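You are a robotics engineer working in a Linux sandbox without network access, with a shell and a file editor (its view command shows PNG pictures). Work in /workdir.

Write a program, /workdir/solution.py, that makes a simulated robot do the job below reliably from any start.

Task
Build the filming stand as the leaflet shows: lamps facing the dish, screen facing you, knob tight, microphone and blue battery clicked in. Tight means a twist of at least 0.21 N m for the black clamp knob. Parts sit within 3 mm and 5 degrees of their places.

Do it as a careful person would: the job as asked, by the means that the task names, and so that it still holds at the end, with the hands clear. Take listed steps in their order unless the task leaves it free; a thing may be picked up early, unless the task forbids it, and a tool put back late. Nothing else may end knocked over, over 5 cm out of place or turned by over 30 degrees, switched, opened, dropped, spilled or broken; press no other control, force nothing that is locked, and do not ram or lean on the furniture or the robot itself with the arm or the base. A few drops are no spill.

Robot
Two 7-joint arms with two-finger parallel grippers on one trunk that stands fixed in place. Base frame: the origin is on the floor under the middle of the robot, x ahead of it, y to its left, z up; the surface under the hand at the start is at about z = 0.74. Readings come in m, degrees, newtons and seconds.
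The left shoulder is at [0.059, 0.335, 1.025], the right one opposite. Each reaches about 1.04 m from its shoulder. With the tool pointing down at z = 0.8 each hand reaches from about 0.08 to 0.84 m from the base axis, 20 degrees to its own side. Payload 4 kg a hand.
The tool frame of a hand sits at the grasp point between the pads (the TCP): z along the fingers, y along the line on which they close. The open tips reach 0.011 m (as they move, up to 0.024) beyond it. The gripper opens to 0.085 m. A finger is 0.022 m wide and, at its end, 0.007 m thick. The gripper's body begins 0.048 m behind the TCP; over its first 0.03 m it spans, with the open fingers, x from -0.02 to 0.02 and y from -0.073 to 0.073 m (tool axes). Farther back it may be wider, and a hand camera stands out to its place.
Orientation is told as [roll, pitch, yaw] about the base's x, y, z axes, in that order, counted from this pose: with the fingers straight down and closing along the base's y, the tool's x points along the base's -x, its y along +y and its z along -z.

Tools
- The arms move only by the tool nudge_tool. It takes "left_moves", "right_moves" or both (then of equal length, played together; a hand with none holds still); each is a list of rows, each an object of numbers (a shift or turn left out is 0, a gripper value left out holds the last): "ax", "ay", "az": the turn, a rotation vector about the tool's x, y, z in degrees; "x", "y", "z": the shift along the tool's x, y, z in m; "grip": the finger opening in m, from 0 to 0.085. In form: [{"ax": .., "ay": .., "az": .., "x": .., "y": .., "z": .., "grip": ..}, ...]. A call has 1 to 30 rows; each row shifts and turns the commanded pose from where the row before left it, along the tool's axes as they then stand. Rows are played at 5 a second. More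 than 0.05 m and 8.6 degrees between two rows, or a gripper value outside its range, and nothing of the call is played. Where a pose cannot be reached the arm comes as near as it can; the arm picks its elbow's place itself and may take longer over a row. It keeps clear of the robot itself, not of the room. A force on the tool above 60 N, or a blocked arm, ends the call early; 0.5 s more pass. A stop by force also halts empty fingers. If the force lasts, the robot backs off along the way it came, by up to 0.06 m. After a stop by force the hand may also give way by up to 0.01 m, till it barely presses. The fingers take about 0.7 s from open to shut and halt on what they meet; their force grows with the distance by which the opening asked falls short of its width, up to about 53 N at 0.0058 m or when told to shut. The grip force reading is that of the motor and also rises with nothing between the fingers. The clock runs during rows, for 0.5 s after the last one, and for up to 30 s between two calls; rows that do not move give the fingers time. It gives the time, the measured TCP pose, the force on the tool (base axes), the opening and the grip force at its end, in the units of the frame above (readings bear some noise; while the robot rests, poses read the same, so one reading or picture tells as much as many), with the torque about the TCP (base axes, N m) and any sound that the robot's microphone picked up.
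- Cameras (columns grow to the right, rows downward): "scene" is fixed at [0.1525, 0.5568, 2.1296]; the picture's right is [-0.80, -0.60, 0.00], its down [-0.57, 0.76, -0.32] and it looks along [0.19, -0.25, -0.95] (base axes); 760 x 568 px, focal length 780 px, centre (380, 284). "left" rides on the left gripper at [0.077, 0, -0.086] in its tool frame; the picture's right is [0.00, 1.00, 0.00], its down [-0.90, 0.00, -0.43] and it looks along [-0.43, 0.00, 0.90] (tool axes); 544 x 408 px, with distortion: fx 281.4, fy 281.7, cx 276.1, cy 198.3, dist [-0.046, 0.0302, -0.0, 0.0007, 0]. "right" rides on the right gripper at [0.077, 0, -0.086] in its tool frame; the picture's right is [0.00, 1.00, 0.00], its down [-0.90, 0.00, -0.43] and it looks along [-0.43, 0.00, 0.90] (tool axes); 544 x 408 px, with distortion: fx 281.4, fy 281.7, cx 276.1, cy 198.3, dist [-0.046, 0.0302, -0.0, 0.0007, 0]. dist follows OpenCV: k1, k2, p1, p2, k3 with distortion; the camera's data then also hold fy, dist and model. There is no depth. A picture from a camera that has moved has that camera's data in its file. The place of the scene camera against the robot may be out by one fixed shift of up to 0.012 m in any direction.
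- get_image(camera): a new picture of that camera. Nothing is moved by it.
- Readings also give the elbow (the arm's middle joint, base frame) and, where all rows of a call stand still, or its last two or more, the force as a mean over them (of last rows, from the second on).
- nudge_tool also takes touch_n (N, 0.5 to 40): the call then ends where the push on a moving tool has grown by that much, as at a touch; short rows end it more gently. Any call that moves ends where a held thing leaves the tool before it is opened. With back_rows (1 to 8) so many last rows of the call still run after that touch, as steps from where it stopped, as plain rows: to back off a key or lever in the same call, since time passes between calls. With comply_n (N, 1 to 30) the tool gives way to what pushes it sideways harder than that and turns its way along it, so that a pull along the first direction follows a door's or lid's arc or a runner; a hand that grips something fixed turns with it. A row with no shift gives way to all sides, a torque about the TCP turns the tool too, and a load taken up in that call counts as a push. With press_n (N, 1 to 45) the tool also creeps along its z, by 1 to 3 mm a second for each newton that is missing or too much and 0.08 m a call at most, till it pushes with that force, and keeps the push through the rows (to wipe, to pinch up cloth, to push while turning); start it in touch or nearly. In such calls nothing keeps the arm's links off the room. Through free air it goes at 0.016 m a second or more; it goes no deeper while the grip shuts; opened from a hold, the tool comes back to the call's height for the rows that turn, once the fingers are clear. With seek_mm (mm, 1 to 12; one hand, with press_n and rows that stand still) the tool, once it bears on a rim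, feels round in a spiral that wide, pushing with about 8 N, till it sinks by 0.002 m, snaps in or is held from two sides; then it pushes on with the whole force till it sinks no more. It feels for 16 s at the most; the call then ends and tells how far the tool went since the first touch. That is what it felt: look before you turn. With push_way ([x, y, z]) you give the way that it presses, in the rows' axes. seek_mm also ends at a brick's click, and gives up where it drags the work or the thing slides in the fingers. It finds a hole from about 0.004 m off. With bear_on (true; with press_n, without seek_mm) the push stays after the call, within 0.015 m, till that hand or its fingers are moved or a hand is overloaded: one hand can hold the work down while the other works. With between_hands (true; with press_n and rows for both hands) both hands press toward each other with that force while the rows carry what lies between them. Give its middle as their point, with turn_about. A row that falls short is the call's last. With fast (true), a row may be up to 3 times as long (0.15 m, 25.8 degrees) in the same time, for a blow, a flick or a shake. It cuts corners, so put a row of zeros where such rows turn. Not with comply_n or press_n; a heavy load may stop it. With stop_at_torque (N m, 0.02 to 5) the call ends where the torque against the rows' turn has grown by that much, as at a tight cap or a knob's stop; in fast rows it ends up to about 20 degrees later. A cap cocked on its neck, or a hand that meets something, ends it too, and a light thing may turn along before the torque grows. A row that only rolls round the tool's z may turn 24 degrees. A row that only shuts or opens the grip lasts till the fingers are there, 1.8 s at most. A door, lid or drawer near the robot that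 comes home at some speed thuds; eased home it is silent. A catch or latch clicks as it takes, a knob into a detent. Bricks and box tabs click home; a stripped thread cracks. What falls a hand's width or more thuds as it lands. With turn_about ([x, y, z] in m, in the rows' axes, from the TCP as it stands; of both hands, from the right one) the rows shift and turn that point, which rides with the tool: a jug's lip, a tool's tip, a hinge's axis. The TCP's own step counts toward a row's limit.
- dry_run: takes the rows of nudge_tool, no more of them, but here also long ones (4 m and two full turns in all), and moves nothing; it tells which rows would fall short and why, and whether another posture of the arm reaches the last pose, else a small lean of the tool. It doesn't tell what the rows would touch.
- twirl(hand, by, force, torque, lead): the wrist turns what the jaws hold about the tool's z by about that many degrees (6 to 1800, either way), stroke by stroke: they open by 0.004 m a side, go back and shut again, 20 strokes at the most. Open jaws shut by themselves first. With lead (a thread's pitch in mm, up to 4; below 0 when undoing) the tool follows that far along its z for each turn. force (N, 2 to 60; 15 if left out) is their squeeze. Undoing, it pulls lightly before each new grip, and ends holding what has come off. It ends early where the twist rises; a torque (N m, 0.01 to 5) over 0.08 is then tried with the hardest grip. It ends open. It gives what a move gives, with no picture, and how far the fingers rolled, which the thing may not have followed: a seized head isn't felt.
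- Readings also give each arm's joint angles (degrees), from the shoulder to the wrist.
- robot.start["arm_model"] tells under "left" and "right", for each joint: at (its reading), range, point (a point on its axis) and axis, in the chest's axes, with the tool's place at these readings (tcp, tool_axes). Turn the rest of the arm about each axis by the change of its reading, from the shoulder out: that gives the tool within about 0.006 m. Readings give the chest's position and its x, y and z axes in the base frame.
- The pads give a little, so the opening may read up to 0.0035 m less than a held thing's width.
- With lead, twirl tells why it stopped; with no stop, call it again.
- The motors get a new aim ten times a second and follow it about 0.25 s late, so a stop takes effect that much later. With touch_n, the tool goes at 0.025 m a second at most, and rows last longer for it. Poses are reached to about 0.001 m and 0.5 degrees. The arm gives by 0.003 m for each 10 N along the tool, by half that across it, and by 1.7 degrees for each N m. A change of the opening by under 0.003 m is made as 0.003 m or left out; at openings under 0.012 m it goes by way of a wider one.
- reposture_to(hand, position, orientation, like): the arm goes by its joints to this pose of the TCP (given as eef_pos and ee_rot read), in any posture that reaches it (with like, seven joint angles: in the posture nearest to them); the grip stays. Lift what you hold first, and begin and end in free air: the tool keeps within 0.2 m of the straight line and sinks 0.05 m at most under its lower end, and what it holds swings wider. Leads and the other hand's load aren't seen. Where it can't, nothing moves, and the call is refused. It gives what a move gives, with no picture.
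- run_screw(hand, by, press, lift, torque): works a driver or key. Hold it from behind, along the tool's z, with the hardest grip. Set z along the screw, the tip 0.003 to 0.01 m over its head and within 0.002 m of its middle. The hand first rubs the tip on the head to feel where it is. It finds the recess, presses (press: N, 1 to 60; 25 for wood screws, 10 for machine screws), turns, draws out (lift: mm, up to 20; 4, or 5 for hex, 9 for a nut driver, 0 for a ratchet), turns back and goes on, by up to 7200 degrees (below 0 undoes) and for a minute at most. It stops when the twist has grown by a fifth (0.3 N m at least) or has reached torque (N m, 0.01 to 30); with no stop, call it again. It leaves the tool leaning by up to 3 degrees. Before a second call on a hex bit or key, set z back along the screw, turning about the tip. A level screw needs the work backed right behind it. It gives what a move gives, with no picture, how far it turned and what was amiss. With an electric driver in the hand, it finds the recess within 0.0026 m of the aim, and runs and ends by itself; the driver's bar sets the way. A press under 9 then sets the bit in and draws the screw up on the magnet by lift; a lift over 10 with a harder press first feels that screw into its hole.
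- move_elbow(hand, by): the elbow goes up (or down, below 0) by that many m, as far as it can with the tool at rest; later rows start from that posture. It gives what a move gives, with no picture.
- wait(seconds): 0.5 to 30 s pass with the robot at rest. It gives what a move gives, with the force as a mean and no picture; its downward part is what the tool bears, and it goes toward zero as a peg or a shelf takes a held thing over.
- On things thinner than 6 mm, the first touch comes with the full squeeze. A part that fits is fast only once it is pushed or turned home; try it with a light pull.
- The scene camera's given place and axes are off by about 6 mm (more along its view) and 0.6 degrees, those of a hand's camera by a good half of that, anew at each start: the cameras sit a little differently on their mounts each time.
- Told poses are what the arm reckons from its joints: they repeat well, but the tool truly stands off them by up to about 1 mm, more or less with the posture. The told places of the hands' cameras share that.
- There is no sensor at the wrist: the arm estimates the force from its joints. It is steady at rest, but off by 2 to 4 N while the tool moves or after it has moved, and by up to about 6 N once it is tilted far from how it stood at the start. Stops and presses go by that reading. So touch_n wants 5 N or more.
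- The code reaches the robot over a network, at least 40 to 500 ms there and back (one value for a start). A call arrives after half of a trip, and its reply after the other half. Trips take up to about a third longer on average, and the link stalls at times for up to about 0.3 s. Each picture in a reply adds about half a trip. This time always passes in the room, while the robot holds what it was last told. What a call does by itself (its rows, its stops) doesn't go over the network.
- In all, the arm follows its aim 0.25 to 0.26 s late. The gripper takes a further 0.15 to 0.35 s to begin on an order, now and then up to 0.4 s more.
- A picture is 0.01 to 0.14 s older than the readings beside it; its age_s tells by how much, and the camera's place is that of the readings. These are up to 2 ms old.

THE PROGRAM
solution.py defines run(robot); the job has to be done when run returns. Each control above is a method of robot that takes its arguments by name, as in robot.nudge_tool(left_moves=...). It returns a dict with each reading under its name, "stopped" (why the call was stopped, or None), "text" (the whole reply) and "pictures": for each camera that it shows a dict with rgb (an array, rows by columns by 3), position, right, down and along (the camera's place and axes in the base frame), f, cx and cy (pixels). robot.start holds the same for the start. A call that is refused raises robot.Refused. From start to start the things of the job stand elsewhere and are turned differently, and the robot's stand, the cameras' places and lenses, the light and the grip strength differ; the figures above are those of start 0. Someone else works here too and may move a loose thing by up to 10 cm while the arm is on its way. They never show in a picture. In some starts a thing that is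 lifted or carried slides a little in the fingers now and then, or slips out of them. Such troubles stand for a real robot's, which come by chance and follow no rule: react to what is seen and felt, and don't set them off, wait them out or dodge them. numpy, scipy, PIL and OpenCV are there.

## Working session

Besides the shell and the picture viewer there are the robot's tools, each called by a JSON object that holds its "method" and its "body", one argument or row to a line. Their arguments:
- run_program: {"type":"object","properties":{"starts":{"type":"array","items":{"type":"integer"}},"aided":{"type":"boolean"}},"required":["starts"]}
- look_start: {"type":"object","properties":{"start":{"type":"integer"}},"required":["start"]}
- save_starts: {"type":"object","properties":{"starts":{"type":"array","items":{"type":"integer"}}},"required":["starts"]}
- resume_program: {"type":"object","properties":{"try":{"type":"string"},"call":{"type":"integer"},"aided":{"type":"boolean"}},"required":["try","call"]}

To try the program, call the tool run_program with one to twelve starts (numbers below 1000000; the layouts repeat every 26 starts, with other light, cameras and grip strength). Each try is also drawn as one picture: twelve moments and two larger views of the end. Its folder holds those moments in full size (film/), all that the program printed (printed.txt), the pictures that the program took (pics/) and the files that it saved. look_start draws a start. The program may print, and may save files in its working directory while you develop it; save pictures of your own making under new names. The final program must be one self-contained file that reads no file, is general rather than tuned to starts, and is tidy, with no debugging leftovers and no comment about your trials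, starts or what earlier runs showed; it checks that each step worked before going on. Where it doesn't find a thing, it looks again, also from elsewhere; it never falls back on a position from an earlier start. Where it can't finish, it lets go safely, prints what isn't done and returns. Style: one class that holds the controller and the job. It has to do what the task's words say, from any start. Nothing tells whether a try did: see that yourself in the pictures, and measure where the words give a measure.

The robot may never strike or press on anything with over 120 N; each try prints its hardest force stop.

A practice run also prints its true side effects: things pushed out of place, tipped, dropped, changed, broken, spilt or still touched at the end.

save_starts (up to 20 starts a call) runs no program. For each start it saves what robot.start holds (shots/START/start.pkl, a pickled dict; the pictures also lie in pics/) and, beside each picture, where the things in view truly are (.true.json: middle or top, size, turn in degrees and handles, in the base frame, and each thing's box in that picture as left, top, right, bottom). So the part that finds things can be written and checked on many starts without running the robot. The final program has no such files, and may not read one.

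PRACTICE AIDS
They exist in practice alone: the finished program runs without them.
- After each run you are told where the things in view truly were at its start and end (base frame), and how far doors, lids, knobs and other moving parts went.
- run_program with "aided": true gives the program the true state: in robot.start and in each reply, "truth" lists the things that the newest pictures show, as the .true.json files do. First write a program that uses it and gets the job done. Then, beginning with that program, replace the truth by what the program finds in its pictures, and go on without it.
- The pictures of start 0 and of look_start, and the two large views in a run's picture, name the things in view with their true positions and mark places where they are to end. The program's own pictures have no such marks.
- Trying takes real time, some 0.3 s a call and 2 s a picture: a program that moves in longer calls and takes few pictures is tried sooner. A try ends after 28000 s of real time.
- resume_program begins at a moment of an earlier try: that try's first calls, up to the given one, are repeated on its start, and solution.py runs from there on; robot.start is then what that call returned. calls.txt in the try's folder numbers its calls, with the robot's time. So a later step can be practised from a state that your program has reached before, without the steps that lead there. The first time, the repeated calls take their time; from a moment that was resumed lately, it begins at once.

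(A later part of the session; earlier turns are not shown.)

```bash
cd /workdir && cat src/c_z_search.py
```

```text
# ---------------------------------------------------------------------------------------------
# Finding things: colours say roughly where, then many poses are tried against the pictures.
# ---------------------------------------------------------------------------------------------

def sphere_points(count):
    heights = 1 - 2 * (np.arange(count) + 0.5) / count
    return turn(EZ, 137.508 * np.arange(count)) @ EX * np.sqrt(1 - heights ** 2)[:, None] + heights[:, None] * EZ


SIGHTS = sphere_points(240).astype(np.float32)
CHANCE = np.random.default_rng(0)


def spaced(weights, count):
    total = np.cumsum(weights)
    return np.searchsorted(total, (np.arange(count) + 0.5) / count * total[-1])


def aspects(shape):
    """For each line of sight, a fixed number of the edge and skin samples that the shape shows along it."""
    if not hasattr(shape, 'aspects'):
        count, rows = 48 if shape.radius < 0.08 else 120, []
        for sight in SIGHTS:
            eye = shape.middle + max(0.3, 3 * shape.radius) * sight
            lengths = facing_weights(shape, eye) * shape.lengths * np.sqrt(1.001 - (shape.tangents @ sight) ** 2)
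            lengths[lengths > 0] *= ~shape_hides(shape, np.eye(4), eye, shape.points[lengths > 0])
            areas = np.maximum(shape.skin_normals @ sight, 0)
            areas[areas > 0] *= ~boxes_hide(shape.solids, eye, shape.skin[areas > 0])
            edges, skin = spaced(lengths, count), spaced(areas, count)
            rows.append((np.vstack([shape.points[edges], shape.skin[skin]]).T, shape.tangents[edges].T,
                         shape.skin_paints[skin], lengths.sum(), areas.sum()))
        points, tangents, paints, lengths, areas = map(np.array, zip(*rows))
        shape.aspects = Record(points=points.astype(np.float32), tangents=tangents.astype(np.float32), paints=paints,
                               lengths=lengths / lengths.mean(), areas=areas / areas.mean(), count=count)
    return shape.aspects


def lookups(view, x, y, depth):
    """Rows and columns for coordinates in the camera's frame, and whether the view shows these points."""
    x, y = x / np.maximum(depth, 1e-3), y / np.maximum(depth, 1e-3)
    square = np.minimum(x * x + y * y, 4)
    gain = 1 + square * (float(view.dist[0]) + square * float(view.dist[1]))
    column, row = [(v * gain * float(f) + float(c + 0.5)).astype(np.int32) for v, f, c in zip((x, y), view.focal, view.centre)]
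    shown = (depth > 0.02) & (column >= 0) & (column < view.size[0]) & (row >= 0) & (row < view.size[1])
    row, column = row * shown, column * shown
    return row, column, shown & (depth < view.blind_depths[row // CELL, column // CELL])


def pose_scores(shape, poses, views, blur):
    """How well each pose goes with the views, by edges (within `blur` metres) and by colours; up to about 1 each."""
    table, totals, weight = aspects(shape), np.zeros((2, len(poses))), np.full(len(poses), 0.3)
    count = table.count
    for view in views:
        local = (inverse(view.camera) @ poses).astype(np.float32)
        r, p = local[:, :3, :3], local[:, :3, 3:]
        aspect = np.argmax((-(np.swapaxes(p, 1, 2) @ r)[:, 0] - shape.middle.astype(np.float32)) @ SIGHTS.T, 1)
        x, y, depth = np.swapaxes(r @ table.points[aspect] + p, 0, 1)
        row, column, shown = lookups(view, x, y, depth)
        tx, ty, tz = np.swapaxes(r @ table.tangents[aspect], 0, 1)
        bins = np.round(np.arctan2(ty * depth[:, :count] - y[:, :count] * tz, tx * depth[:, :count] - x[:, :count] * tz)
                        * np.float32(8 / np.pi)).astype(np.int32) & 7
        spread = np.hypot(1, blur * view.focal[0] / max(np.linalg.norm(p[0]), 0.1))
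        edges = closeness(spread)[view.distances[bins, row[:, :count], column[:, :count]]]
        colours = PAINT_TABLES[table.paints[aspect], view.tones[row[:, count:], column[:, count:]]]
        totals[0] += table.lengths[aspect] * np.mean((edges - 0.3) * shown[:, :count], 1) / 0.7
        totals[1] += table.areas[aspect] * np.mean((colours - 0.5) * shown[:, count:], 1) / 0.5
        weight += shown.mean(1)
    return totals / weight.max()


def paint_map(view, paint, known=()):
    """How well each pixel goes with a paint, less what the known things, given as (shape, pose), account for."""
    explained = np.zeros(view.tones.shape, np.float32)
    for shape, t in known:
        if PAINT_TABLES[list(PAINTS).index(paint)] @ shape.tones > 1:
            row, column, shown = lookups(view, *apply(inverse(view.camera) @ t, shape.skin).T)
            cover = np.zeros(view.blind_depths.shape, np.uint8)
            cover[row[shown] // CELL, column[shown] // CELL] = 1
            cover = cv2.dilate(cover, np.ones((3, 3), np.uint8)).repeat(CELL, 0).repeat(CELL, 1)
            explained = np.maximum(explained, cover * shape.tones[view.tones])
    return PAINT_TABLES[list(PAINTS).index(paint), view.tones] * (1 - explained)


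def part_map(view, shape, known, edge):
    """The paint map for a shape, less blobs that are too wide for it and the floor before the table's edge."""
    values, eye = paint_map(view, shape.paint, known), view.camera[:3, 3]
    _, labels, stats, _ = cv2.connectedComponentsWithStats((values > 0.6).astype(np.uint8))
    sheets = stats[:, cv2.CC_STAT_AREA] > (2.2 * shape.radius * view.focal[0] / (eye[2] - TABLE)) ** 2
    floor = (cell_rays(view) - eye) @ np.cross(EY, (edge, 0, TABLE) - eye) > 0
    return values * ~((labels > 0) & sheets[labels] | floor.repeat(CELL, 0).repeat(CELL, 1))


def colour_votes(views, maps, points):
    """The share of the views in which each point lies on a paint, given a map of it for each view."""
    total, count = np.zeros(points.shape[:-1]), np.full(points.shape[:-1], 0.7)
    for view, values in zip(views, maps):
        row, column, shown = lookups(view, *np.moveaxis(apply(inverse(view.camera), points).astype(np.float32), -1, 0))
        total += values[row, column] * shown
        count += shown
    return total / count


def grid_between(low, high, steps):
    return np.stack(np.meshgrid(*[np.arange(a, b + 1e-6, s) for a, b, s in zip(low, high, steps)], indexing='ij'), -1)


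def colour_spots(shape, views, known, low, high):
    """Places between two corners where the views agree on a spot of the shape's paint, the likeliest first."""
    step = np.clip(shape.radius / 6, 0.005, 0.012)
    grid = grid_between(low, high, (step, step, 0.011))
    votes = colour_votes(views, (part_map(view, shape, known, low[0] + 0.01) for view in views), grid) ** 2
    width = 0.4 * shape.radius / step
    field = (cv2.GaussianBlur(votes, (0, 0), width) - 0.7 * cv2.GaussianBlur(votes, (0, 0), 2.5 * width)).reshape(votes.shape)
    first = field.max()
    while field.max() > max(0.15 * first, 0.005):
        spot = grid[np.unravel_index(np.argmax(field), field.shape)]
        field[np.linalg.norm(grid[:, :, 0, :2] - spot[:2], axis=-1) < max(0.8 * shape.radius, 0.02)] = 0
        yield spot


def best_views(views, point, most):
    """Those views that show a point best."""
    def worth(view):
        probes = point + 0.012 * np.vstack([np.eye(3), -np.eye(3)])
        return lookups(view, *apply(inverse(view.camera), probes).T)[2].mean() ** 2 / np.linalg.norm(view.camera[:3, 3] - point)

    worths = np.array([worth(view) for view in views])
    return [views[k] for k in np.argsort(-worths)[:most] if worths[k] > 0]


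def pose_distances(shape, poses, t):
    """How far poses are from t, in metres at the shape's rim; what looks the same counts as the same."""
    shift = np.linalg.norm(apply(poses, shape.middle[None])[:, 0] - apply(t, shape.middle), axis=-1)
    traces = np.einsum('nij,kij->nk', poses[:, :3, :3], t[:3, :3] @ shape.symmetries[:, :3, :3]).max(1)
    return shift + shape.radius * np.sqrt(np.maximum(3 - traces, 0))


def best_distinct(shape, poses, scores, apart, count):
    left, chosen = np.argsort(-scores)[:40 * count], []
    while len(left) and len(chosen) < count:
        chosen.append(left[0])
        left = left[pose_distances(shape, poses[left], poses[left[0]]) > apart]
    return poses[chosen]


def scattered(shape, poses, count, size, freedom):
    """Copies of the poses, turned and shifted at random by about `size` metres along the free axes."""
    poses = np.repeat(poses, count, 0)
    changes = CHANCE.normal(size=(len(poses), 6)) * size * CHANCE.uniform(0.2, 1.2, (len(poses), 1)) @ freedom
    changes[::count] = 0
    r = Rotation.from_rotvec(changes[:, :3] * 1.3 / shape.radius).as_matrix() @ poses[:, :3, :3]
    return pose(r, apply(poses, shape.middle[None])[:, 0] + changes[:, 3:] - r @ shape.middle)


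ON_TABLE, SLIDING, ANYHOW = np.diag([0.0, 0, 1, 1, 1, 0]), np.diag([0, 0, 0.1, 1, 1, 0]), np.eye(6)


def narrowed(shape, poses, views, size, freedom, count=3):
    """The few best poses that a search with ever smaller steps reaches from the given ones."""
    for keep in (30, 22, 16, 12, 8, 6, count):
        scores = pose_scores(shape, poses, views, 0.6 * size).sum(0)
        best = best_distinct(shape, poses, scores, 0.3 * shape.radius, keep)
        poses, size = scattered(shape, best, 400 // keep, size, freedom), max(0.68 * size, 0.7 * MM)
    return best


FACES = np.array([swing(way, EZ) for way in (EZ, -EZ, EX, -EX, EY, -EY)])
QUARTER_TURNS = np.concatenate([turn(EZ, yaw) @ FACES for yaw in (0, 90, 180, 270)])


def floor_heights(known, points):
    """The height of the table, or of the board that lies on it, under each point."""
    heights = np.full(len(points), TABLE)
    for shape, t in known:
        if shape.floor:
            heights[(np.abs(apply(inverse(t), points)[:, :2]) < shape.hull.halves[0, :2]).all(1)] = TABLE + shape.floor
    return heights


def lying_poses(shape, yaw_step):
    """The different ways in which a shape lies flat at height 0, with its middle over the origin."""
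    poses = []
    for face, yaw in itertools.product(FACES, range(0, 360, yaw_step)):
        r = turn(EZ, yaw) @ face
        t = pose(r, -((shape.corners - shape.middle) @ face[2]).min() * EZ - r @ shape.middle)
        if not poses or pose_distances(shape, np.array(poses), t).min() > 0.14 * shape.radius:
            poses.append(t)
    return np.array(poses)


def swept_spots(shape, views, known, low, high):
    """Places where the shape fits best when it is tried all over whatever has its paint."""
    step, lying = max(0.22 * shape.radius, 0.006), lying_poses(shape, 20)
    points = grid_between(low, high, (step, step, 1)).reshape(-1, 3)
    points[:, 2] = floor_heights(known, points)
    parts = [item for item in known if not item[0].floor]
    points = points[colour_votes(views, (paint_map(view, shape.paint, parts) for view in views), points + 0.01 * EZ) > 0.3]
    tiles, scores = (points[:, :2] // 0.08) @ (1, 100), np.zeros(len(points))
    for tile in np.unique(tiles):
        here = points[tiles == tile]
        poses = shifted(lying, here[:, None]).reshape(-1, 4, 4)
        edges, colours = pose_scores(shape, poses, best_views(views, here.mean(0), 6), 0.45 * step)
        scores[tiles == tile] = (edges + np.minimum(colours, 0.5)).reshape(len(here), -1).max(1)
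    while scores.max(initial=0) > 0.3:
        spot = points[np.argmax(scores)]
        scores[np.linalg.norm(points - spot, axis=1) < 0.8 * shape.radius] = 0
        yield spot + 0.015 * EZ


def judged(shape, t, views, others=()):
    """The evidence for a pose, and the shares of its edges and of its colours that the views bear out."""
    due, found = edge_match(shape, t, views, others)
    shown = matching = 0
    for view in views:
        eye = view.camera[:3, 3]
        points = apply(t, shape.skin)
        areas = np.sum(unit(eye - points) * (shape.skin_normals @ t[:3, :3].T), 1)
        row, column, seen = lookups(view, *apply(inverse(view.camera), points).T)
        index = np.nonzero(seen & (areas > 0))[0]
        index = index[::len(index) // 250 + 1]
        index = index[~hidden(view, points[index], others) & ~boxes_hide(placed(shape.solids, t), eye, points[index])]
        shown += areas[index].sum()
        matching += areas[index] @ PAINT_TABLES[shape.skin_paints[index], view.tones[row[index], column[index]]]
    edges, colours = found / (due + 20), matching / (shown + 1)
    return Record(pose=t, due=due, edges=edges, colours=colours, evidence=(found - 0.25 * due) * colours)


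def is_plausible(found):
    return found.due > 60 and found.edges > 0.36 and found.colours > 0.45


def is_certain(found):
    return found.due > 300 and found.edges > 0.54 and found.colours > 0.6


def fits_from(shape, guesses, views, known, size, freedom=ANYHOW, belief=FREE):
    """The judged poses that the search and the fit reach from the guesses."""
    return [judged(shape, fitted(shape, t, views, known, belief), views, known) for t in narrowed(shape, guesses, views, size, freedom)]


def best_of(shape, results):
    """The result with the most evidence; its `lead` tells how far ahead of other poses it is."""
    best = max(results, key=lambda found: found.evidence)
    rivals = [found.evidence for found in results if pose_distances(shape, found.pose[None], best.pose)[0] > 0.5 * shape.radius]
    best.lead = 1 - max(rivals + [0]) / max(best.evidence, 1)
    return best


def fit_at(shape, spot, views, known):
    """The best pose round a spot: lying flat, leaning, or one of these the other way round."""
    floors = np.unique(floor_heights(known, spot + 0.7 * shape.radius * FACES[:, 2]))
    guesses = np.concatenate([shifted(lying_poses(shape, 10), [*spot[:2], floor]) for floor in floors])
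    size, results = 0.2 * shape.radius, []
    for spread, freedom in (([0, 0, 0.3, 1, 1, 0], ON_TABLE), ([1.6, 1.6, 0.3, 0.7, 0.7, 0.5], ANYHOW)):
        results += fits_from(shape, scattered(shape, guesses, 1500 // len(guesses) + 1, size, np.diag(spread)), views, known, size, freedom)
    best = best_of(shape, results)
    if best.edges > 0.3:
        flips = best.pose @ pose(QUARTER_TURNS, shape.middle - QUARTER_TURNS @ shape.middle)
        flips = flips[pose_distances(shape, flips, best.pose) > 0.5 * shape.radius]
        results += fits_from(shape, scattered(shape, flips, 60, size, np.diag([0.2, 0.2, 0.2, 1, 1, 1])), views, known, 0.6 * size)
    return best_of(shape, [found for found in results if not is_buried(shape, found.pose, known)] or results)


def is_buried(shape, t, known):
    """Whether a pose would have the shape sunk in the table or in something else."""
    points = apply(t, shape.skin[::len(shape.skin) // 400 + 1])
    sunk = points[:, 2] < TABLE - 3 * MM
    for other, where in known:
        sunk |= boxes_hold(placed(other.hull if len(other.drums) else other.solids, where), points, MM)
        if other is shape and pose_distances(shape, where[None], t)[0] < 0.4 * shape.radius:
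            return True
    return sunk.mean() > 0.05


def search(shape, views, known, low, high):
    """The likeliest pose of a loose part between two corners, or None."""
    results = []
    for spot in itertools.chain(*[itertools.islice(spots(shape, views, known, low, high), most)
                                  for spots, most in ((colour_spots, 3), (swept_spots, 6))]):
        near = best_views(views, spot, 8)
        if len(near) > 1:
            found = fit_at(shape, spot, near, known)
            if is_plausible(found) and not is_buried(shape, found.pose, known):
                results.append(found)
                if is_certain(found):
                    break
    return max(results, key=lambda found: found.edges * found.colours * min(found.due, 400), default=None)


def search_board(shape, views, known, low, high):
    """The likeliest pose of the base or a tray between two corners, or None."""
    best, most = None, 0.68
    for spot in itertools.islice(colour_spots(shape, views, known, [*low, TABLE + 0.012], [*high, TABLE + 0.012]), 4):
        guesses = pose(turn(EZ, np.arange(0, 360, 5)), [*spot[:2], TABLE])
        poses = narrowed(shape, scattered(shape, guesses, 20, 0.25 * shape.radius, SLIDING), views, 0.15 * shape.radius, ON_TABLE)
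        edges, colours = pose_scores(shape, poses[:1], views, 0.004)[:, 0]
        if edges > most and colours > 0.1:
            best, most = poses[0], edges
        if most > 0.82:
            break
    return best


def search_leaflet(views, known, about):
    """The leaflet leans back, faces the robot and stands somewhere about a point; None if it doesn't show."""
    shape = SHAPES['leaflet']
    guesses = pose(turn(EZ, np.arange(-130, -49, 5)) @ turn(EX, -30), [*about, TABLE + MM])
    poses = narrowed(shape, scattered(shape, guesses, 200, 0.08, SLIDING), views, 0.03, ON_TABLE)
    along = pose(position=np.arange(-0.25, 0.25, 0.004)[:, None] * EX)
    poses = narrowed(shape, (poses[:, None] @ along).reshape(-1, 4, 4), views, 0.008, ON_TABLE)
    return poses[0] if pose_scores(shape, poses[:1], views, 0.006)[0, 0] > 0.35 else None


def table_edge(views, low, high):
    """How near to the robot the table's wood reaches between two corners."""
    grid = grid_between([*low, TABLE], [*high, TABLE], (0.004, 0.02, 1))[:, :, 0]
    wooden = np.mean(colour_votes(views, (paint_map(view, 'wood') for view in views), grid) > 0.5, 1) > 0.35
    return grid[np.argmax(wooden), 0, 0] if wooden.any() else high[0]


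def refitted(shape, t, views, known, belief, size, freedom, about=None):
    """A pose measured anew: the fit from where it was, unless a search `size` metres round it does clearly better."""
    near = judged(shape, fitted(shape, t, views, known, belief, 3, about=about), views, known)
    far = narrowed(shape, scattered(shape, t[None], 600, size, freedom), views, 0.5 * size, freedom, 1)[0]
    far = judged(shape, fitted(shape, far, views, known, belief, about=about), views, known)
    best = far if far.evidence > near.evidence + 0.15 * abs(near.evidence) + 5 else near
    best.moved = pose_distances(shape, best.pose[None], t)[0]
    return best


def nearest_alike(shape, t, like):
    """Of the poses in which a shape looks as it does at t, the one turned most like `like`."""
    alike = t @ shape.symmetries
    t = alike[np.argmin(angle_of(inverse(like) @ alike))]
    return t @ pose(turn(EZ, heading((inverse(t) @ like)[:, 0]))) if shape.folds == ROUND else t
```

```bash
cd /workdir && cat src/d_grasp.py harness.py dev.py build.py lg.sh
```

```text
# ---------------------------------------------------------------------------------------------
# Grasps: tool poses in a part's own frame, with the width across the jaws and a cost.
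# ---------------------------------------------------------------------------------------------

PLAY = 0.008  # the least by which the jaws are opened beyond a part's width


def gripping_faces(shape):
    """Opposite faces that the jaws can span: a frame with y across them, and the points where both are solid."""
    for t, half in zip(shape.handles.poses, shape.handles.halves):
        for a in np.nonzero(half < 0.0405)[0]:
            frame, size = t @ pose(np.roll(np.eye(3), a - 1, 0)), np.roll(half, 1 - a)
            counts = np.clip((size / 0.0008).astype(int), 3, 36)
            x, z = np.meshgrid(*[size[k] * ((np.arange(counts[k]) + 0.5) * 2 / counts[k] - 1) for k in (0, 2)])
            points = np.stack([x.ravel(), 0 * x.ravel(), z.ravel()], 1)
            solid = np.all([boxes_hold(shape.solids, apply(frame, points + side * (size[1] - 0.5 * MM) * EY)) for side in (-1, 1)], 0)
            yield Record(frame=frame, width=2 * size[1], points=points[solid], area=4 * size[0] * size[2] / len(points),
                         band=0.010, beyond=0.003, edgewise=size[1] > 4.5 * size.min())
    if shape.folds == ROUND:
        radius, bottom, top = shape.drums[np.argmax(shape.drums[:, 0]), :3]
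        points = grid_between((-2 * MM, 0, bottom + 0.5 * MM), (2 * MM, 0, top), (2 * MM, 1, MM)).reshape(-1, 3)
        for yaw in (0, 90):
            yield Record(frame=at(yaw=yaw), width=2 * radius, points=points, area=3.5 * MM ** 2,
                         band=0.007, beyond=0.009, edgewise=False)


def face_grasps(face, middle):
    """Rows of tool pose, cost and lever (from the pads' hold to the part's middle) for one pair of faces."""
    for pitch in range(0, 360, 15):
        r = turn(EY, pitch)
        across, along = face.points @ r[:, 0], face.points @ r[:, 2]
        step = max(0.005, np.ptp(across) / 10)
        count = int((np.ptp(across) / 2 + 0.002) / step)
        for offset in (across.max() + across.min()) / 2 + step * np.arange(-count, count + 1):
            band = np.abs(across - offset) < face.band
            if not band.any():
                continue
            first, extent = along[band].min() - 0.7 * MM, np.ptp(along[band]) + 1.4 * MM
            for depth in np.array([2.8, 6, 8.3, 10.3, 13, 16, 20, 25, 31]) * MM:
                touched = band & (along < first + depth - MM)
                area = touched.sum() * face.area / MM ** 2
                if depth < extent + face.beyond and area > (20 if extent < 0.005 and face.edgewise else 45):
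                    hold = face.points[touched].mean(0)
                    cost = 130 / area + 0.5 * ((hold @ r[:, 0] - offset) / 0.008) ** 2 + 3 * face.edgewise
                    for flip in (0, 180):
                        tool = face.frame @ pose(r @ turn(EZ, flip), r @ (offset, 0, first + depth - tip_reach(face.width)))
                        yield tool, cost, (middle - apply(face.frame, hold)) @ tool[:3, :3]


@functools.cache
def grasps_of(kind):
    """Every way to hold a part in which the hand touches it with the pads alone."""
    shape, columns = SHAPES[kind], []
    for face in gripping_faces(shape):
        rows = list(face_grasps(face, shape.skin.mean(0))) if len(face.points) else []
        if rows:
            poses, costs, levers = map(np.array, zip(*rows))
            free = box_gaps(finger_boxes(face.width + 2 * MM), poses, shape.hull, MM) > 0
            free[free] = box_gaps(joined([link_boxes(face.width), WRIST]), poses[free], shape.hull, 0.006) > 0.005
            count = free.sum()
            columns.append((poses[free], costs[free], levers[free], np.full(count, face.width), np.full(count, face.edgewise)))
    return Record(**dict(zip(('pose', 'cost', 'lever', 'width', 'edgewise'), map(np.concatenate, zip(*columns)))))


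def chosen(grasps, which):
    """One grasp, or some, out of a set."""
    return Record(**{name: values[which] for name, values in vars(grasps).items()})


def crowding(widths, tools, ground, others):
    """What it costs that the hand comes near to things at these tool poses; infinite where it would touch."""
    costs = np.full(len(tools), np.inf)
    for width in np.unique(widths):
        opening = min(width + PLAY, OPEN)
        fingers, body = joined([finger_boxes(width), finger_boxes(opening)]), joined([link_boxes(opening), WRIST])
        index = np.nonzero(widths == width)[0]
        index = index[box_gaps(fingers, tools[index], ground, 2 * MM) > 0.9 * MM]
        gaps = box_gaps(finger_boxes(opening), tools[index], others, 0.007)
        index, gaps = index[gaps > 1.5 * MM], gaps[gaps > 1.5 * MM]
        more = box_gaps(body, tools[index], joined([ground, others]), 0.014)
        costs[index] = np.where(more > 0.004, ((0.007 - gaps) / 0.004) ** 2 + ((0.014 - more) / 0.007) ** 2, np.inf)
    return costs


def grasp_options(arms, grasps, poses, ground, others, steepest, easy_tilt):
    """Tool poses for each grasp of a part at each pose, and for each hand what they cost."""
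    tools = poses[None] @ grasps.pose[:, None]
    tilts = angle_between(tools[..., :3, 2], -EZ)
    levers = (tools[..., :2, :3] @ grasps.lever[:, None, :, None])[..., 0]
    shared = (tilts / easy_tilt) ** 2 + 0.5 * np.sum(levers ** 2, -1) / 0.04 ** 2
    costs, g_p = {}, np.nonzero(tilts < steepest)
    for hand, arm in arms.items():
        costs[hand] = np.full(tilts.shape, np.inf)
        beyond = np.maximum(-tools[..., 1, 3][g_p] * np.sign(arm.points[1, 1]) - 0.1, 0)
        costs[hand][g_p] = shared[g_p] + strain(arm, tools[g_p]) + (beyond / 0.1) ** 2
    g_p = np.nonzero(np.isfinite(np.min(list(costs.values()), 0)))
    near = crowding(grasps.width[g_p[0]], tools[g_p], ground, others)
    for hand in arms:
        costs[hand][g_p] += near
    return Record(tools=tools, costs=costs)


def best_opening(width, tool, others):
    """The opening that leaves the fingers the most room, both to the part and to its neighbours."""
    openings = np.clip(width + np.array([0.022, 0.016, 0.012, PLAY]), 0.014, OPEN)
    room = [min(box_gaps(hand_boxes(opening), tool, others)[0] + MM, (opening - width) / 2) for opening in openings]
    return float(openings[np.argmax(room)])


def passing_pairs(grasps, first, second):
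    """Pairs of grasps, from two lists of costs, that two hands can have on a part at once; the cheapest first."""
    a, b = [np.argsort(costs)[:min(np.isfinite(costs).sum(), 500)] for costs in (first, second)]
    i, j = np.nonzero(grasps.pose[a, :3, 2] @ grasps.pose[b, :3, 2].T < 0.3)
    order = np.argsort(first[a[i]] + second[b[j]])[:40000]
    a, b = a[i[order]], b[j[order]]
    between, gaps = inverse(grasps.pose[a]) @ grasps.pose[b], np.zeros(len(a))
    for widths in np.unique(np.c_[grasps.width[a], grasps.width[b]], axis=0):
        index = np.nonzero((grasps.width[a] == widths[0]) & (grasps.width[b] == widths[1]))[0]
        one, two = [joined([finger_boxes(width), finger_boxes(min(width + 0.014, OPEN))]) for width in widths]
        index = index[box_gaps(some(two, [0, 1, 4, 5]), between[index], some(one, [0, 1, 4, 5]), 0.005) > 0.004][:1200]
        one, two = [hand_boxes(min(width + 0.014, OPEN)) for width in widths]
        gaps[index] = box_gaps(two, between[index], one, 0.012)
    costs = np.where(gaps > 0.004, first[a] + second[b] + ((0.012 - gaps) / 0.006) ** 2, np.inf)
    return [(costs[k], a[k], b[k]) for k in np.argsort(costs)[:12] if np.isfinite(costs[k])]


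def loaded_hand(shape, grasp):
    return joined([hand_boxes(grasp.width), placed(shape.hull, inverse(grasp.pose))])


def cleared(body, tool, obstacles, least=0.03):
    """The lowest pose straight above a tool pose at which the body is well clear of the obstacles."""
    tools = shifted(tool, (least + np.arange(0, 0.2, 0.005))[:, None] * EZ)
    free = box_gaps(body, tools, obstacles) > 0.0145
    return tools[np.argmax(free) if free.any() else -1]


def meeting_poses(arms, grasps, shape, obstacles):
    """Poses of a part, low over the table, at which each hand comes to its grasp from its own side; the best first."""
    r = Rotation.random(1500, 0).as_matrix()
    points = grid_between((0.44, -0.12, 0.9), (0.56, 0.2, 1.11), (0.06, 0.1, 0.07)).reshape(-1, 1, 3)
    poses = pose(r, points - r @ shape.middle).reshape(-1, 4, 4)
    costs = 6 * (poses[:, 2, 3] - TABLE)
    for hand, arm in arms.items():
        tools = poses @ grasps[hand].pose
        costs += strain(arm, tools) + (angle_between(tools[:, :3, 2], (0.4, -np.sign(arm.points[1, 1]), -0.8)) / 30) ** 2
    poses = poses[np.argsort(costs)[:min(np.isfinite(costs).sum(), 600)]]
    for grasp in grasps.values():
        body = joined([loaded_hand(shape, grasp), placed(hand_boxes(OPEN), pose(position=-0.06 * EZ))])
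        poses = poses[box_gaps(body, poses @ grasp.pose, obstacles, 0.04) > 0.035]
    return best_distinct(Record(middle=shape.middle, radius=0.1, symmetries=np.eye(4)[None]), poses, -np.arange(len(poses)), 0.07, 6)


def levelled(shape, t):
    """The rotation nearest to that of t in which a shape lies flat."""
    r = (t @ shape.symmetries)[:, :3, :3]
    k, axis = np.unravel_index(np.argmax(np.abs(r[:, 2]) - 1e-4 * np.arange(len(r))[:, None]), (len(r), 3))
    return swing(r[k, :, axis] * np.sign(r[k, 2, axis]), EZ) @ t[:3, :3]


def base_way(start, target, swing_by, body, fixed, loose, edge):
    """Poses that slide the base to a point and turn it, its back raised over the trays, with the most room."""
    yaw, (x, y) = heading(start[:3, 0]), start[:2, 3]
    count = int(abs(swing_by) / 7.5) + 1
    tilt = 7 if abs(swing_by) > 20 else 0
    stages = [(yaw, 0)] * int(np.linalg.norm(target - (x, y)) / 0.015 + 1) + [(yaw, tilt / 2), (yaw, tilt)]
    stages += [(yaw + swing_by * (k + 1) / count, tilt) for k in range(count)] + [(yaw + swing_by, tilt / 2), (yaw + swing_by, 0)]
    ahead = round((target[0] - x) / 0.01) * 0.01
    places = grid_between((x + min(ahead, 0) - 0.03, y - 0.054, TABLE), (x + max(ahead, 0) + 0.06, y + 0.054, TABLE), (0.01, 0.006, 1)).reshape(-1, 3)
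    steps = (np.linalg.norm(places[:, None] - places, axis=-1) / 0.02) ** 2
    away = np.sum((places[:, :2] - target) ** 2, 1) / 0.04 ** 2
    totals, trail = np.where(np.linalg.norm(places[:, :2] - (x, y), axis=1) < MM, 0, np.inf), []

    @functools.cache
    def stage_costs(yaw, tilt):
        frames = pose(turn(EZ, yaw), places) @ at(y=-100) @ pose(turn(EX, tilt)) @ at(y=100)
        hard, soft = box_gaps(body, frames, fixed, 0.014), box_gaps(body, frames, loose, 0.01)
        front = apply(frames, [(-0.12, -0.1, 0), (0.12, -0.1, 0)])[..., 0].min(1)
        return frames, (60 * (hard < 2 * MM) + ((0.014 - hard) / 0.008) ** 2 + np.minimum((0.01 - soft) / 0.006, 2) ** 2
                        + (np.maximum(edge + 0.008 - front, 0) / 0.006) ** 2 + away * (0.25 if tilt else 0.05))

    for stage in stages:
        frames, costs = stage_costs(*stage)
        trail.append((frames, np.argmin(totals + steps, 1)))
        totals = np.min(totals + steps, 1) + costs
    k, way = np.argmin(totals + 10 * away), []
    cost = totals[k]
    for frames, before in reversed(trail):
        way.append(frames[k])
        k = before[k]
    return cost, np.array(way[::-1])


# ===== development harness (never part of the final file) =====
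import os, pickle, time, traceback, io, json
np.set_printoptions(precision=2, suppress=True, linewidth=200)
_LOG = open('log.txt', 'w', buffering=1); _DEPTH = [0]; _B = [None]; _T0 = time.time(); _print = print; _TROUBLES = []
os.makedirs('ov', exist_ok=True)
def _log(*a): _print(' ' * _DEPTH[0] + ' '.join(str(x) for x in a), file=_LOG)
def print(*a):
    _log('!!', *a); _TROUBLES.append(' '.join(map(str, a)))
def _show(t): return 'None' if t is None else f"{np.round(t[:3,3]*1000,1)}{np.round(Rotation.from_matrix(t[:3,:3]).as_euler('xyz',degrees=True),1)}"
def _diff(a, b):
    d = inverse(a) @ b; return f"{np.round(d[:3,3]*1000,1)}{np.round(np.degrees(rotation_vector(d[:3,:3])),1)}"
def _kind(shape): return next((k for k, v in SHAPES.items() if v is shape), '?')
class _Pickler(pickle.Pickler):
    def persistent_id(self, o): return _kind(o) if isinstance(o, Record) and hasattr(o, 'skin_paints') else None
class _Unpickler(pickle.Unpickler):
    def persistent_load(self, k): return SHAPES[k]
class _Logged:
    def __init__(s, robot, n): s.r, s.start, s.Refused, s.n, s.truth, s.clock = robot, robot.start, robot.Refused, n, None, 0
    def __getattr__(s, name):
        def call(**k):
            s.n += 1
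            try: R = getattr(s.r, name)(**k)
            except s.r.Refused as e:
                _log(f'#{s.n} {name} REFUSED', e); raise
            if name == 'get_image':
                s.truth = R.get('truth'); return R
            h = k.get('hand') or ('left' if 'left_moves' in k else 'right'); rows = k.get(h + '_moves', [])
            opts = {a: (np.round(b, 2).tolist() if isinstance(b, list) else b) for a, b in k.items() if not a.endswith('_moves') and a != 'hand' and b is not False}
            extra = '|'.join(l for l in R['text'].split('\n') if not l.startswith(('left_', 'right_', 'chest', 'clock', 'stopped', 'stops so', 'left joints', 'right joints')))
            s.clock = R['clock']
            _log(f"#{s.n} t={R['clock']:.0f} {name[:5]} {h[0]} n={len(rows)} {opts or ''} p={np.round(np.array(R[h+'_eef_pos'])*1000,1)} r={np.round(R[h+'_ee_rot'])} F={np.array(R[h+'_wrist_force'])} w={R[h+'_width']*1000:.1f} g={R[h+'_grasp_force']:.0f} q={np.round(R[h+'_joint angles']).astype(int)}",
                 ('STOP ' + R['stopped'][:150]) if R['stopped'] else '', extra[:200])
            return R
        return call
def _brief(x):
    if isinstance(x, Record):
        if hasattr(x, 'name'): return x.name
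        if hasattr(x, 'kind'): return x.kind + '@' + _show(x.pose)
        if hasattr(x, 'second'): return f'plan(cost={x.cost:.1f} {x.hand} {_brief(x.grasp)} second={_brief(x.second)})'
        if hasattr(x, 'edgewise') and x.pose.ndim == 2: return f'grasp({_show(x.pose)} w={x.width*1000:.0f} c={x.cost:.1f})'
        if hasattr(x, 'evidence'): return f"found({_show(x.pose)} due={x.due:.0f} e={x.edges:.2f} c={x.colours:.2f} lead={getattr(x,'lead',9):.2f})"
        return '.'
    if isinstance(x, np.ndarray): return _show(x) if x.shape == (4, 4) else str(x.round(3)) if x.size < 8 else f'[{len(x)}]'
    if isinstance(x, (list, tuple)): return '(' + ' '.join(map(_brief, x)) + ')' if len(x) < 4 else f'[{len(x)}]'
    return f'{x:.4f}' if isinstance(x, float) else str(x)[:30]
def _traced(name):
    f = getattr(StandBuilder, name)
    def g(self, *a, **k):
        _log(f'> {name}', *map(_brief, a)); _DEPTH[0] += 1; t = time.process_time()
        try: out = f(self, *a, **k)
        finally: _DEPTH[0] -= 1
        if out is not None or time.process_time() - t > 3: _log(f'< {name} cpu={time.process_time()-t:.1f}', _brief(out))
        return out
    setattr(StandBuilder, name, g)
for _n in ('find_everything find_furniture find_in look_closer find_again find_base_again plan_transfer plan_passing take pass_over put_down set_aside '
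           'free_hand place_base plan_base insert press_in tighten push_home see_seated unwind inspect').split():
    if hasattr(StandBuilder, _n): _traced(_n)
def _tile(view, shape, t, others, size=300):
    px = project(view, apply(t, shape.corners))[0].clip(0, view.size); c = (px.min(0) + px.max(0)) / 2
    r = min(max((px.max(0) - px.min(0)).max() / 2 * 1.3, 40), 272); z = size / (2 * r); off = c - r
    img = cv2.warpAffine(view.image, np.array([[z, 0, (-off[0] + 0.5) * z - 0.5], [0, z, (-off[1] + 0.5) * z - 0.5]]), (size, size), flags=cv2.INTER_CUBIC).clip(0, 255).astype(np.uint8)
    idx, w = visible_edges(view, shape, t, others); P = apply(t, shape.points[idx]); T = shape.tangents[idx] @ t[:3, :3].T * shape.lengths[idx][:, None] * 0.2
    for p, q in zip(*[(project(view, P + s * T)[0] - off + 0.5) * z - 0.5 for s in (-1, 1)]): cv2.line(img, tuple((p * 16).astype(int)), tuple((q * 16).astype(int)), (0, 255, 0), 1, cv2.LINE_AA, 4)
    return np.ascontiguousarray(img[::-1, ::-1])
_COUNT = [0]
def _note(tag, shape, t0, found, views, known, **more):
    _COUNT[0] += 1; n = _B[0].robot.n; name = f'ov/{n:04d}_{_COUNT[0]:03d}_{tag}_{_kind(shape).replace(" ","")}'
    _log(f'~ {name[3:]} d={_diff(t0, found.pose)} due={found.due:.0f} e={found.edges:.2f} c={found.colours:.2f}')
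    img = np.hstack([_tile(v, shape, found.pose, known) for v in views[:3]]); cv2.putText(img, name[3:], (2, 12), 0, 0.42, (255, 255, 0)); cv2.imwrite(name + '.jpg', img[..., ::-1], [1, 92])
    with open(name + '.pkl', 'wb') as f: _Pickler(f).dump(dict(shape=shape, t=t0, pose=found.pose, views=[v.call for v in views], known=known, **more))
_refitted = refitted
def refitted(shape, t, views, known, *a, **k):
    found = _refitted(shape, t, views, known, *a, **k)
    import sys; _note(sys._getframe(1).f_code.co_name, shape, t, found, views, known, args=a, kw=k); return found
_view_of = StandBuilder.view_of
def _view_of2(self, hand, picture):
    v = _view_of(self, hand, picture); v.call = f'{self.robot.n:04d}_{hand}'
    with open(f'ov/v{v.call}.pkl', 'wb') as f: pickle.dump(dict(picture=picture, hand=hand, tool=v.tool, blinds=v.blinds, correction=self.corrections[hand], truth=self.robot.truth), f)
    return v
StandBuilder.view_of = _view_of2
_persist = StandBuilder.persist
def _persist2(self, name, *a, **k):
    state = {k: v for k, v in vars(self).items() if k != 'robot'}; state['readings'] = {k: v for k, v in self.readings.items() if k != 'pictures'}
    with open(f'ck_{name.replace(" ", "_")}.pkl', 'wb') as f: _Pickler(f).dump((self.robot.n, state))
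    _log(f'===== {name} after call {self.robot.n} t={self.robot.clock:.0f} real={time.time()-_T0:.0f}')
    if name == _STOP: raise KeyboardInterrupt
    out = _persist(self, name, *a, **k)
    return out
StandBuilder.persist = _persist2
def run(robot):
    b = _B[0] = StandBuilder(_Logged(robot, 0) if not _RESUME else _Logged(Record(**{**{k: getattr(robot, k) for k in dir(robot) if not k.startswith('_')}, 'start': pickle.load(open('/workdir/shots/0/start.pkl', 'rb'))}), 0))
    if _RESUME:
        b.robot.n, state = _Unpickler(open(_RESUME, 'rb')).load(); vars(b).update(state); b.find_everything = lambda: None
    try: b.run()
    except KeyboardInterrupt: pass
    except Exception: _log(traceback.format_exc()); _TROUBLES.append(traceback.format_exc()[-600:])
    with open('ck_end.pkl', 'wb') as f: _Pickler(f).dump((b.robot.n, {k: v for k, v in vars(b).items() if k not in ('robot', 'readings')}))
    _print('\n'.join(t[:600 if 'Traceback' in t or 'File' in t else 110] for t in _TROUBLES[:5] + _TROUBLES[5:][-2:]))
    _print(f'troubles={len(_TROUBLES)} calls={b.robot.n} t={b.robot.clock:.0f} real={time.time()-_T0:.0f} cpu={time.process_time():.0f}')
import pickle,sys,time,glob,json,os
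for f in sorted(glob.glob('/workdir/src/*.py')): exec(compile(open(f).read(),f,'exec'))
from PIL import Image
np.set_printoptions(precision=2,suppress=True,linewidth=150)
def show(t): return 'None' if t is None else f"{np.round(t[:3,3]*1000,1)} {np.round(Rotation.from_matrix(t[:3,:3]).as_euler('xyz',degrees=True),1)}"
def diff(a,b):
    d=inverse(a)@b; return f"{np.round(d[:3,3]*1000,1)}{np.round(np.degrees(rotation_vector(d[:3,:3])),1)}"
def brief(x): return 'None' if x is None else f"{show(x.pose)} due={x.due:.0f} e={x.edges:.2f} c={x.colours:.2f} ev={x.evidence:.0f} lead={getattr(x,'lead',9):.2f}"
class Unp(pickle.Unpickler):
    def persistent_load(self,k): return SHAPES[k]
def load(p): return Unp(open(p,'rb')).load()
def rundir(run): return run if '/' in run else '/workdir/runs/'+run
def state(run,name='base'): return Record(**load(f'{rundir(run)}/ck_{name}.pkl')[1])
def view(run,call,corr=None):
    e=pickle.load(open(glob.glob(f'{rundir(run)}/ov/v{call}*.pkl')[0],'rb'));v=make_view(e['picture'],e['hand'],e['tool'],e['blinds'],corr[e['hand']] if corr else e['correction']);v.call=call;v.truth=e['truth'];return v
def views(run,lo=0,hi=9999,corr=None): return [view(run,os.path.basename(f)[1:-4],corr) for f in sorted(glob.glob(f'{rundir(run)}/ov/v*.pkl')) if lo<=int(os.path.basename(f)[1:5])<=hi]
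def case(run,key):
    c=Record(**load(glob.glob(f'{rundir(run)}/ov/{key}*.pkl')[0]));c.views=[view(run,k) for k in c.views];return c
def draw(img,view,shape,t,others=(),col=(0,255,0),z=1,off=(0,0)):
    idx,w=visible_edges(view,shape,t,others)
    P=apply(t,shape.points[idx]);T=shape.tangents[idx]@t[:3,:3].T*shape.lengths[idx][:,None]*0.22
    a=(project(view,P-T)[0]-off+0.5)*z-0.5;b=(project(view,P+T)[0]-off+0.5)*z-0.5
    for p,q in zip(a,b): cv2.line(img,tuple((p*16).astype(int)),tuple((q*16).astype(int)),col,1,cv2.LINE_AA,4)
def tile(view,items,size=380,zoom=1.0,full=False,bare=False,gamma=1):
    if full:
        img=view.image.clip(0,255).astype(np.uint8).copy();z=1;off=np.zeros(2)
    else:
        sh,t=items[0];px=project(view,apply(t,sh.corners))[0].clip(0,view.size);c=(px.min(0)+px.max(0))/2;r=min(max((px.max(0)-px.min(0)).max()/2*1.15/zoom,20),272);z=size/(2*r);off=c-r
        M=np.array([[z,0,(-off[0]+0.5)*z-0.5],[0,z,(-off[1]+0.5)*z-0.5]])
        img=cv2.warpAffine(view.image,M,(size,size),flags=cv2.INTER_CUBIC).clip(0,255).astype(np.uint8)
    if gamma!=1: img=(255*(img/255)**gamma).astype(np.uint8)
    for k,(sh,t) in enumerate([] if bare else items): draw(img,view,sh,t,items[:k]+items[k+1:],z=z,off=off,col=(0,255,0) if k==0 or full else (0,200,255))
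    return np.ascontiguousarray(img[::-1,::-1])
def save(T,nc=4,name='/workdir/tmp/m.png'):
    T=list(T)
    while len(T)%nc:T.append(T[0]*0)
    Image.fromarray(np.vstack([np.hstack(T[i:i+nc]) for i in range(0,len(T),nc)])).save(name)
def items(st,*without): return [(t.shape,t.pose) for t in [*st.furniture.values(),*st.parts] if t.pose is not None and t.kind not in without]
NAMES={'camera stand base':'base','small tasting dish':'dish','white reflector card':'card','blue monitor':'monitor','white power bank':'power bank','square column':'column','red boom':'boom','small black camera':'camera','orange windshield':'windshield','lamp stalk':'stalk','grey lamp head':'head','yellow lamp battery':'yellow battery','lamp diffuser':'diffuser'}
def truths(s):
    seen={}
    for f in glob.glob(f'/workdir/shots/{s%26}/pics/*.true.json'):
        for t in json.load(open(f))['things']:
            if t['name'] in NAMES: seen[(NAMES[t['name']],tuple(t['centre']))]=dict(t,kind=NAMES[t['name']])
    return list(seen.values())
"""python build.py [final] [resume=ck.pkl] [stop=name]"""
import glob,sys,re
text=''.join(open(f).read() for f in sorted(glob.glob('/workdir/src/*.py')))
o=dict(a.split('=') for a in sys.argv[1:] if '=' in a)
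if 'final' not in sys.argv:
    r=o.get('resume'); r=r and '/workdir/'+r
    text+=f"\n\n_RESUME={r!r}\n_STOP={o.get('stop')!r}\n"+open('/workdir/harness.py').read()
    if r:
        name=r.split('ck_')[-1][:-4].replace('_',' ')
        print([l for l in open(r.rsplit('/',1)[0]+'/log.txt') if l.startswith('===== '+name+' after')])
open('/workdir/solution.py','w').write(text);compile(text,'solution.py','exec');print(len(text.split('\n')),'lines')
#!/bin/bash
# lg.sh run "step" [maxlines] : compact log of one step
awk -v s="===== $2 after" 'index($0,"=====")==1{p=(index($0,s)==1)} p' /workdir/runs/$1/log.txt | sed -E "s/\{'fast': True\}/F/; s/ q=\[[^]]*\]//; s/ +/ /g; s/\[ /[/g; s/\. / /g; s/\.\]/]/g; s/nudge //; s/the force on the tool changed by as much as was asked/touch/; s/'touch_n': /t/; s/ g=[0-9]+//; s/-0\b/0/g; s/ t=[0-9]+//" | cut -c1-${W:-170} | head -${3:-60}
```

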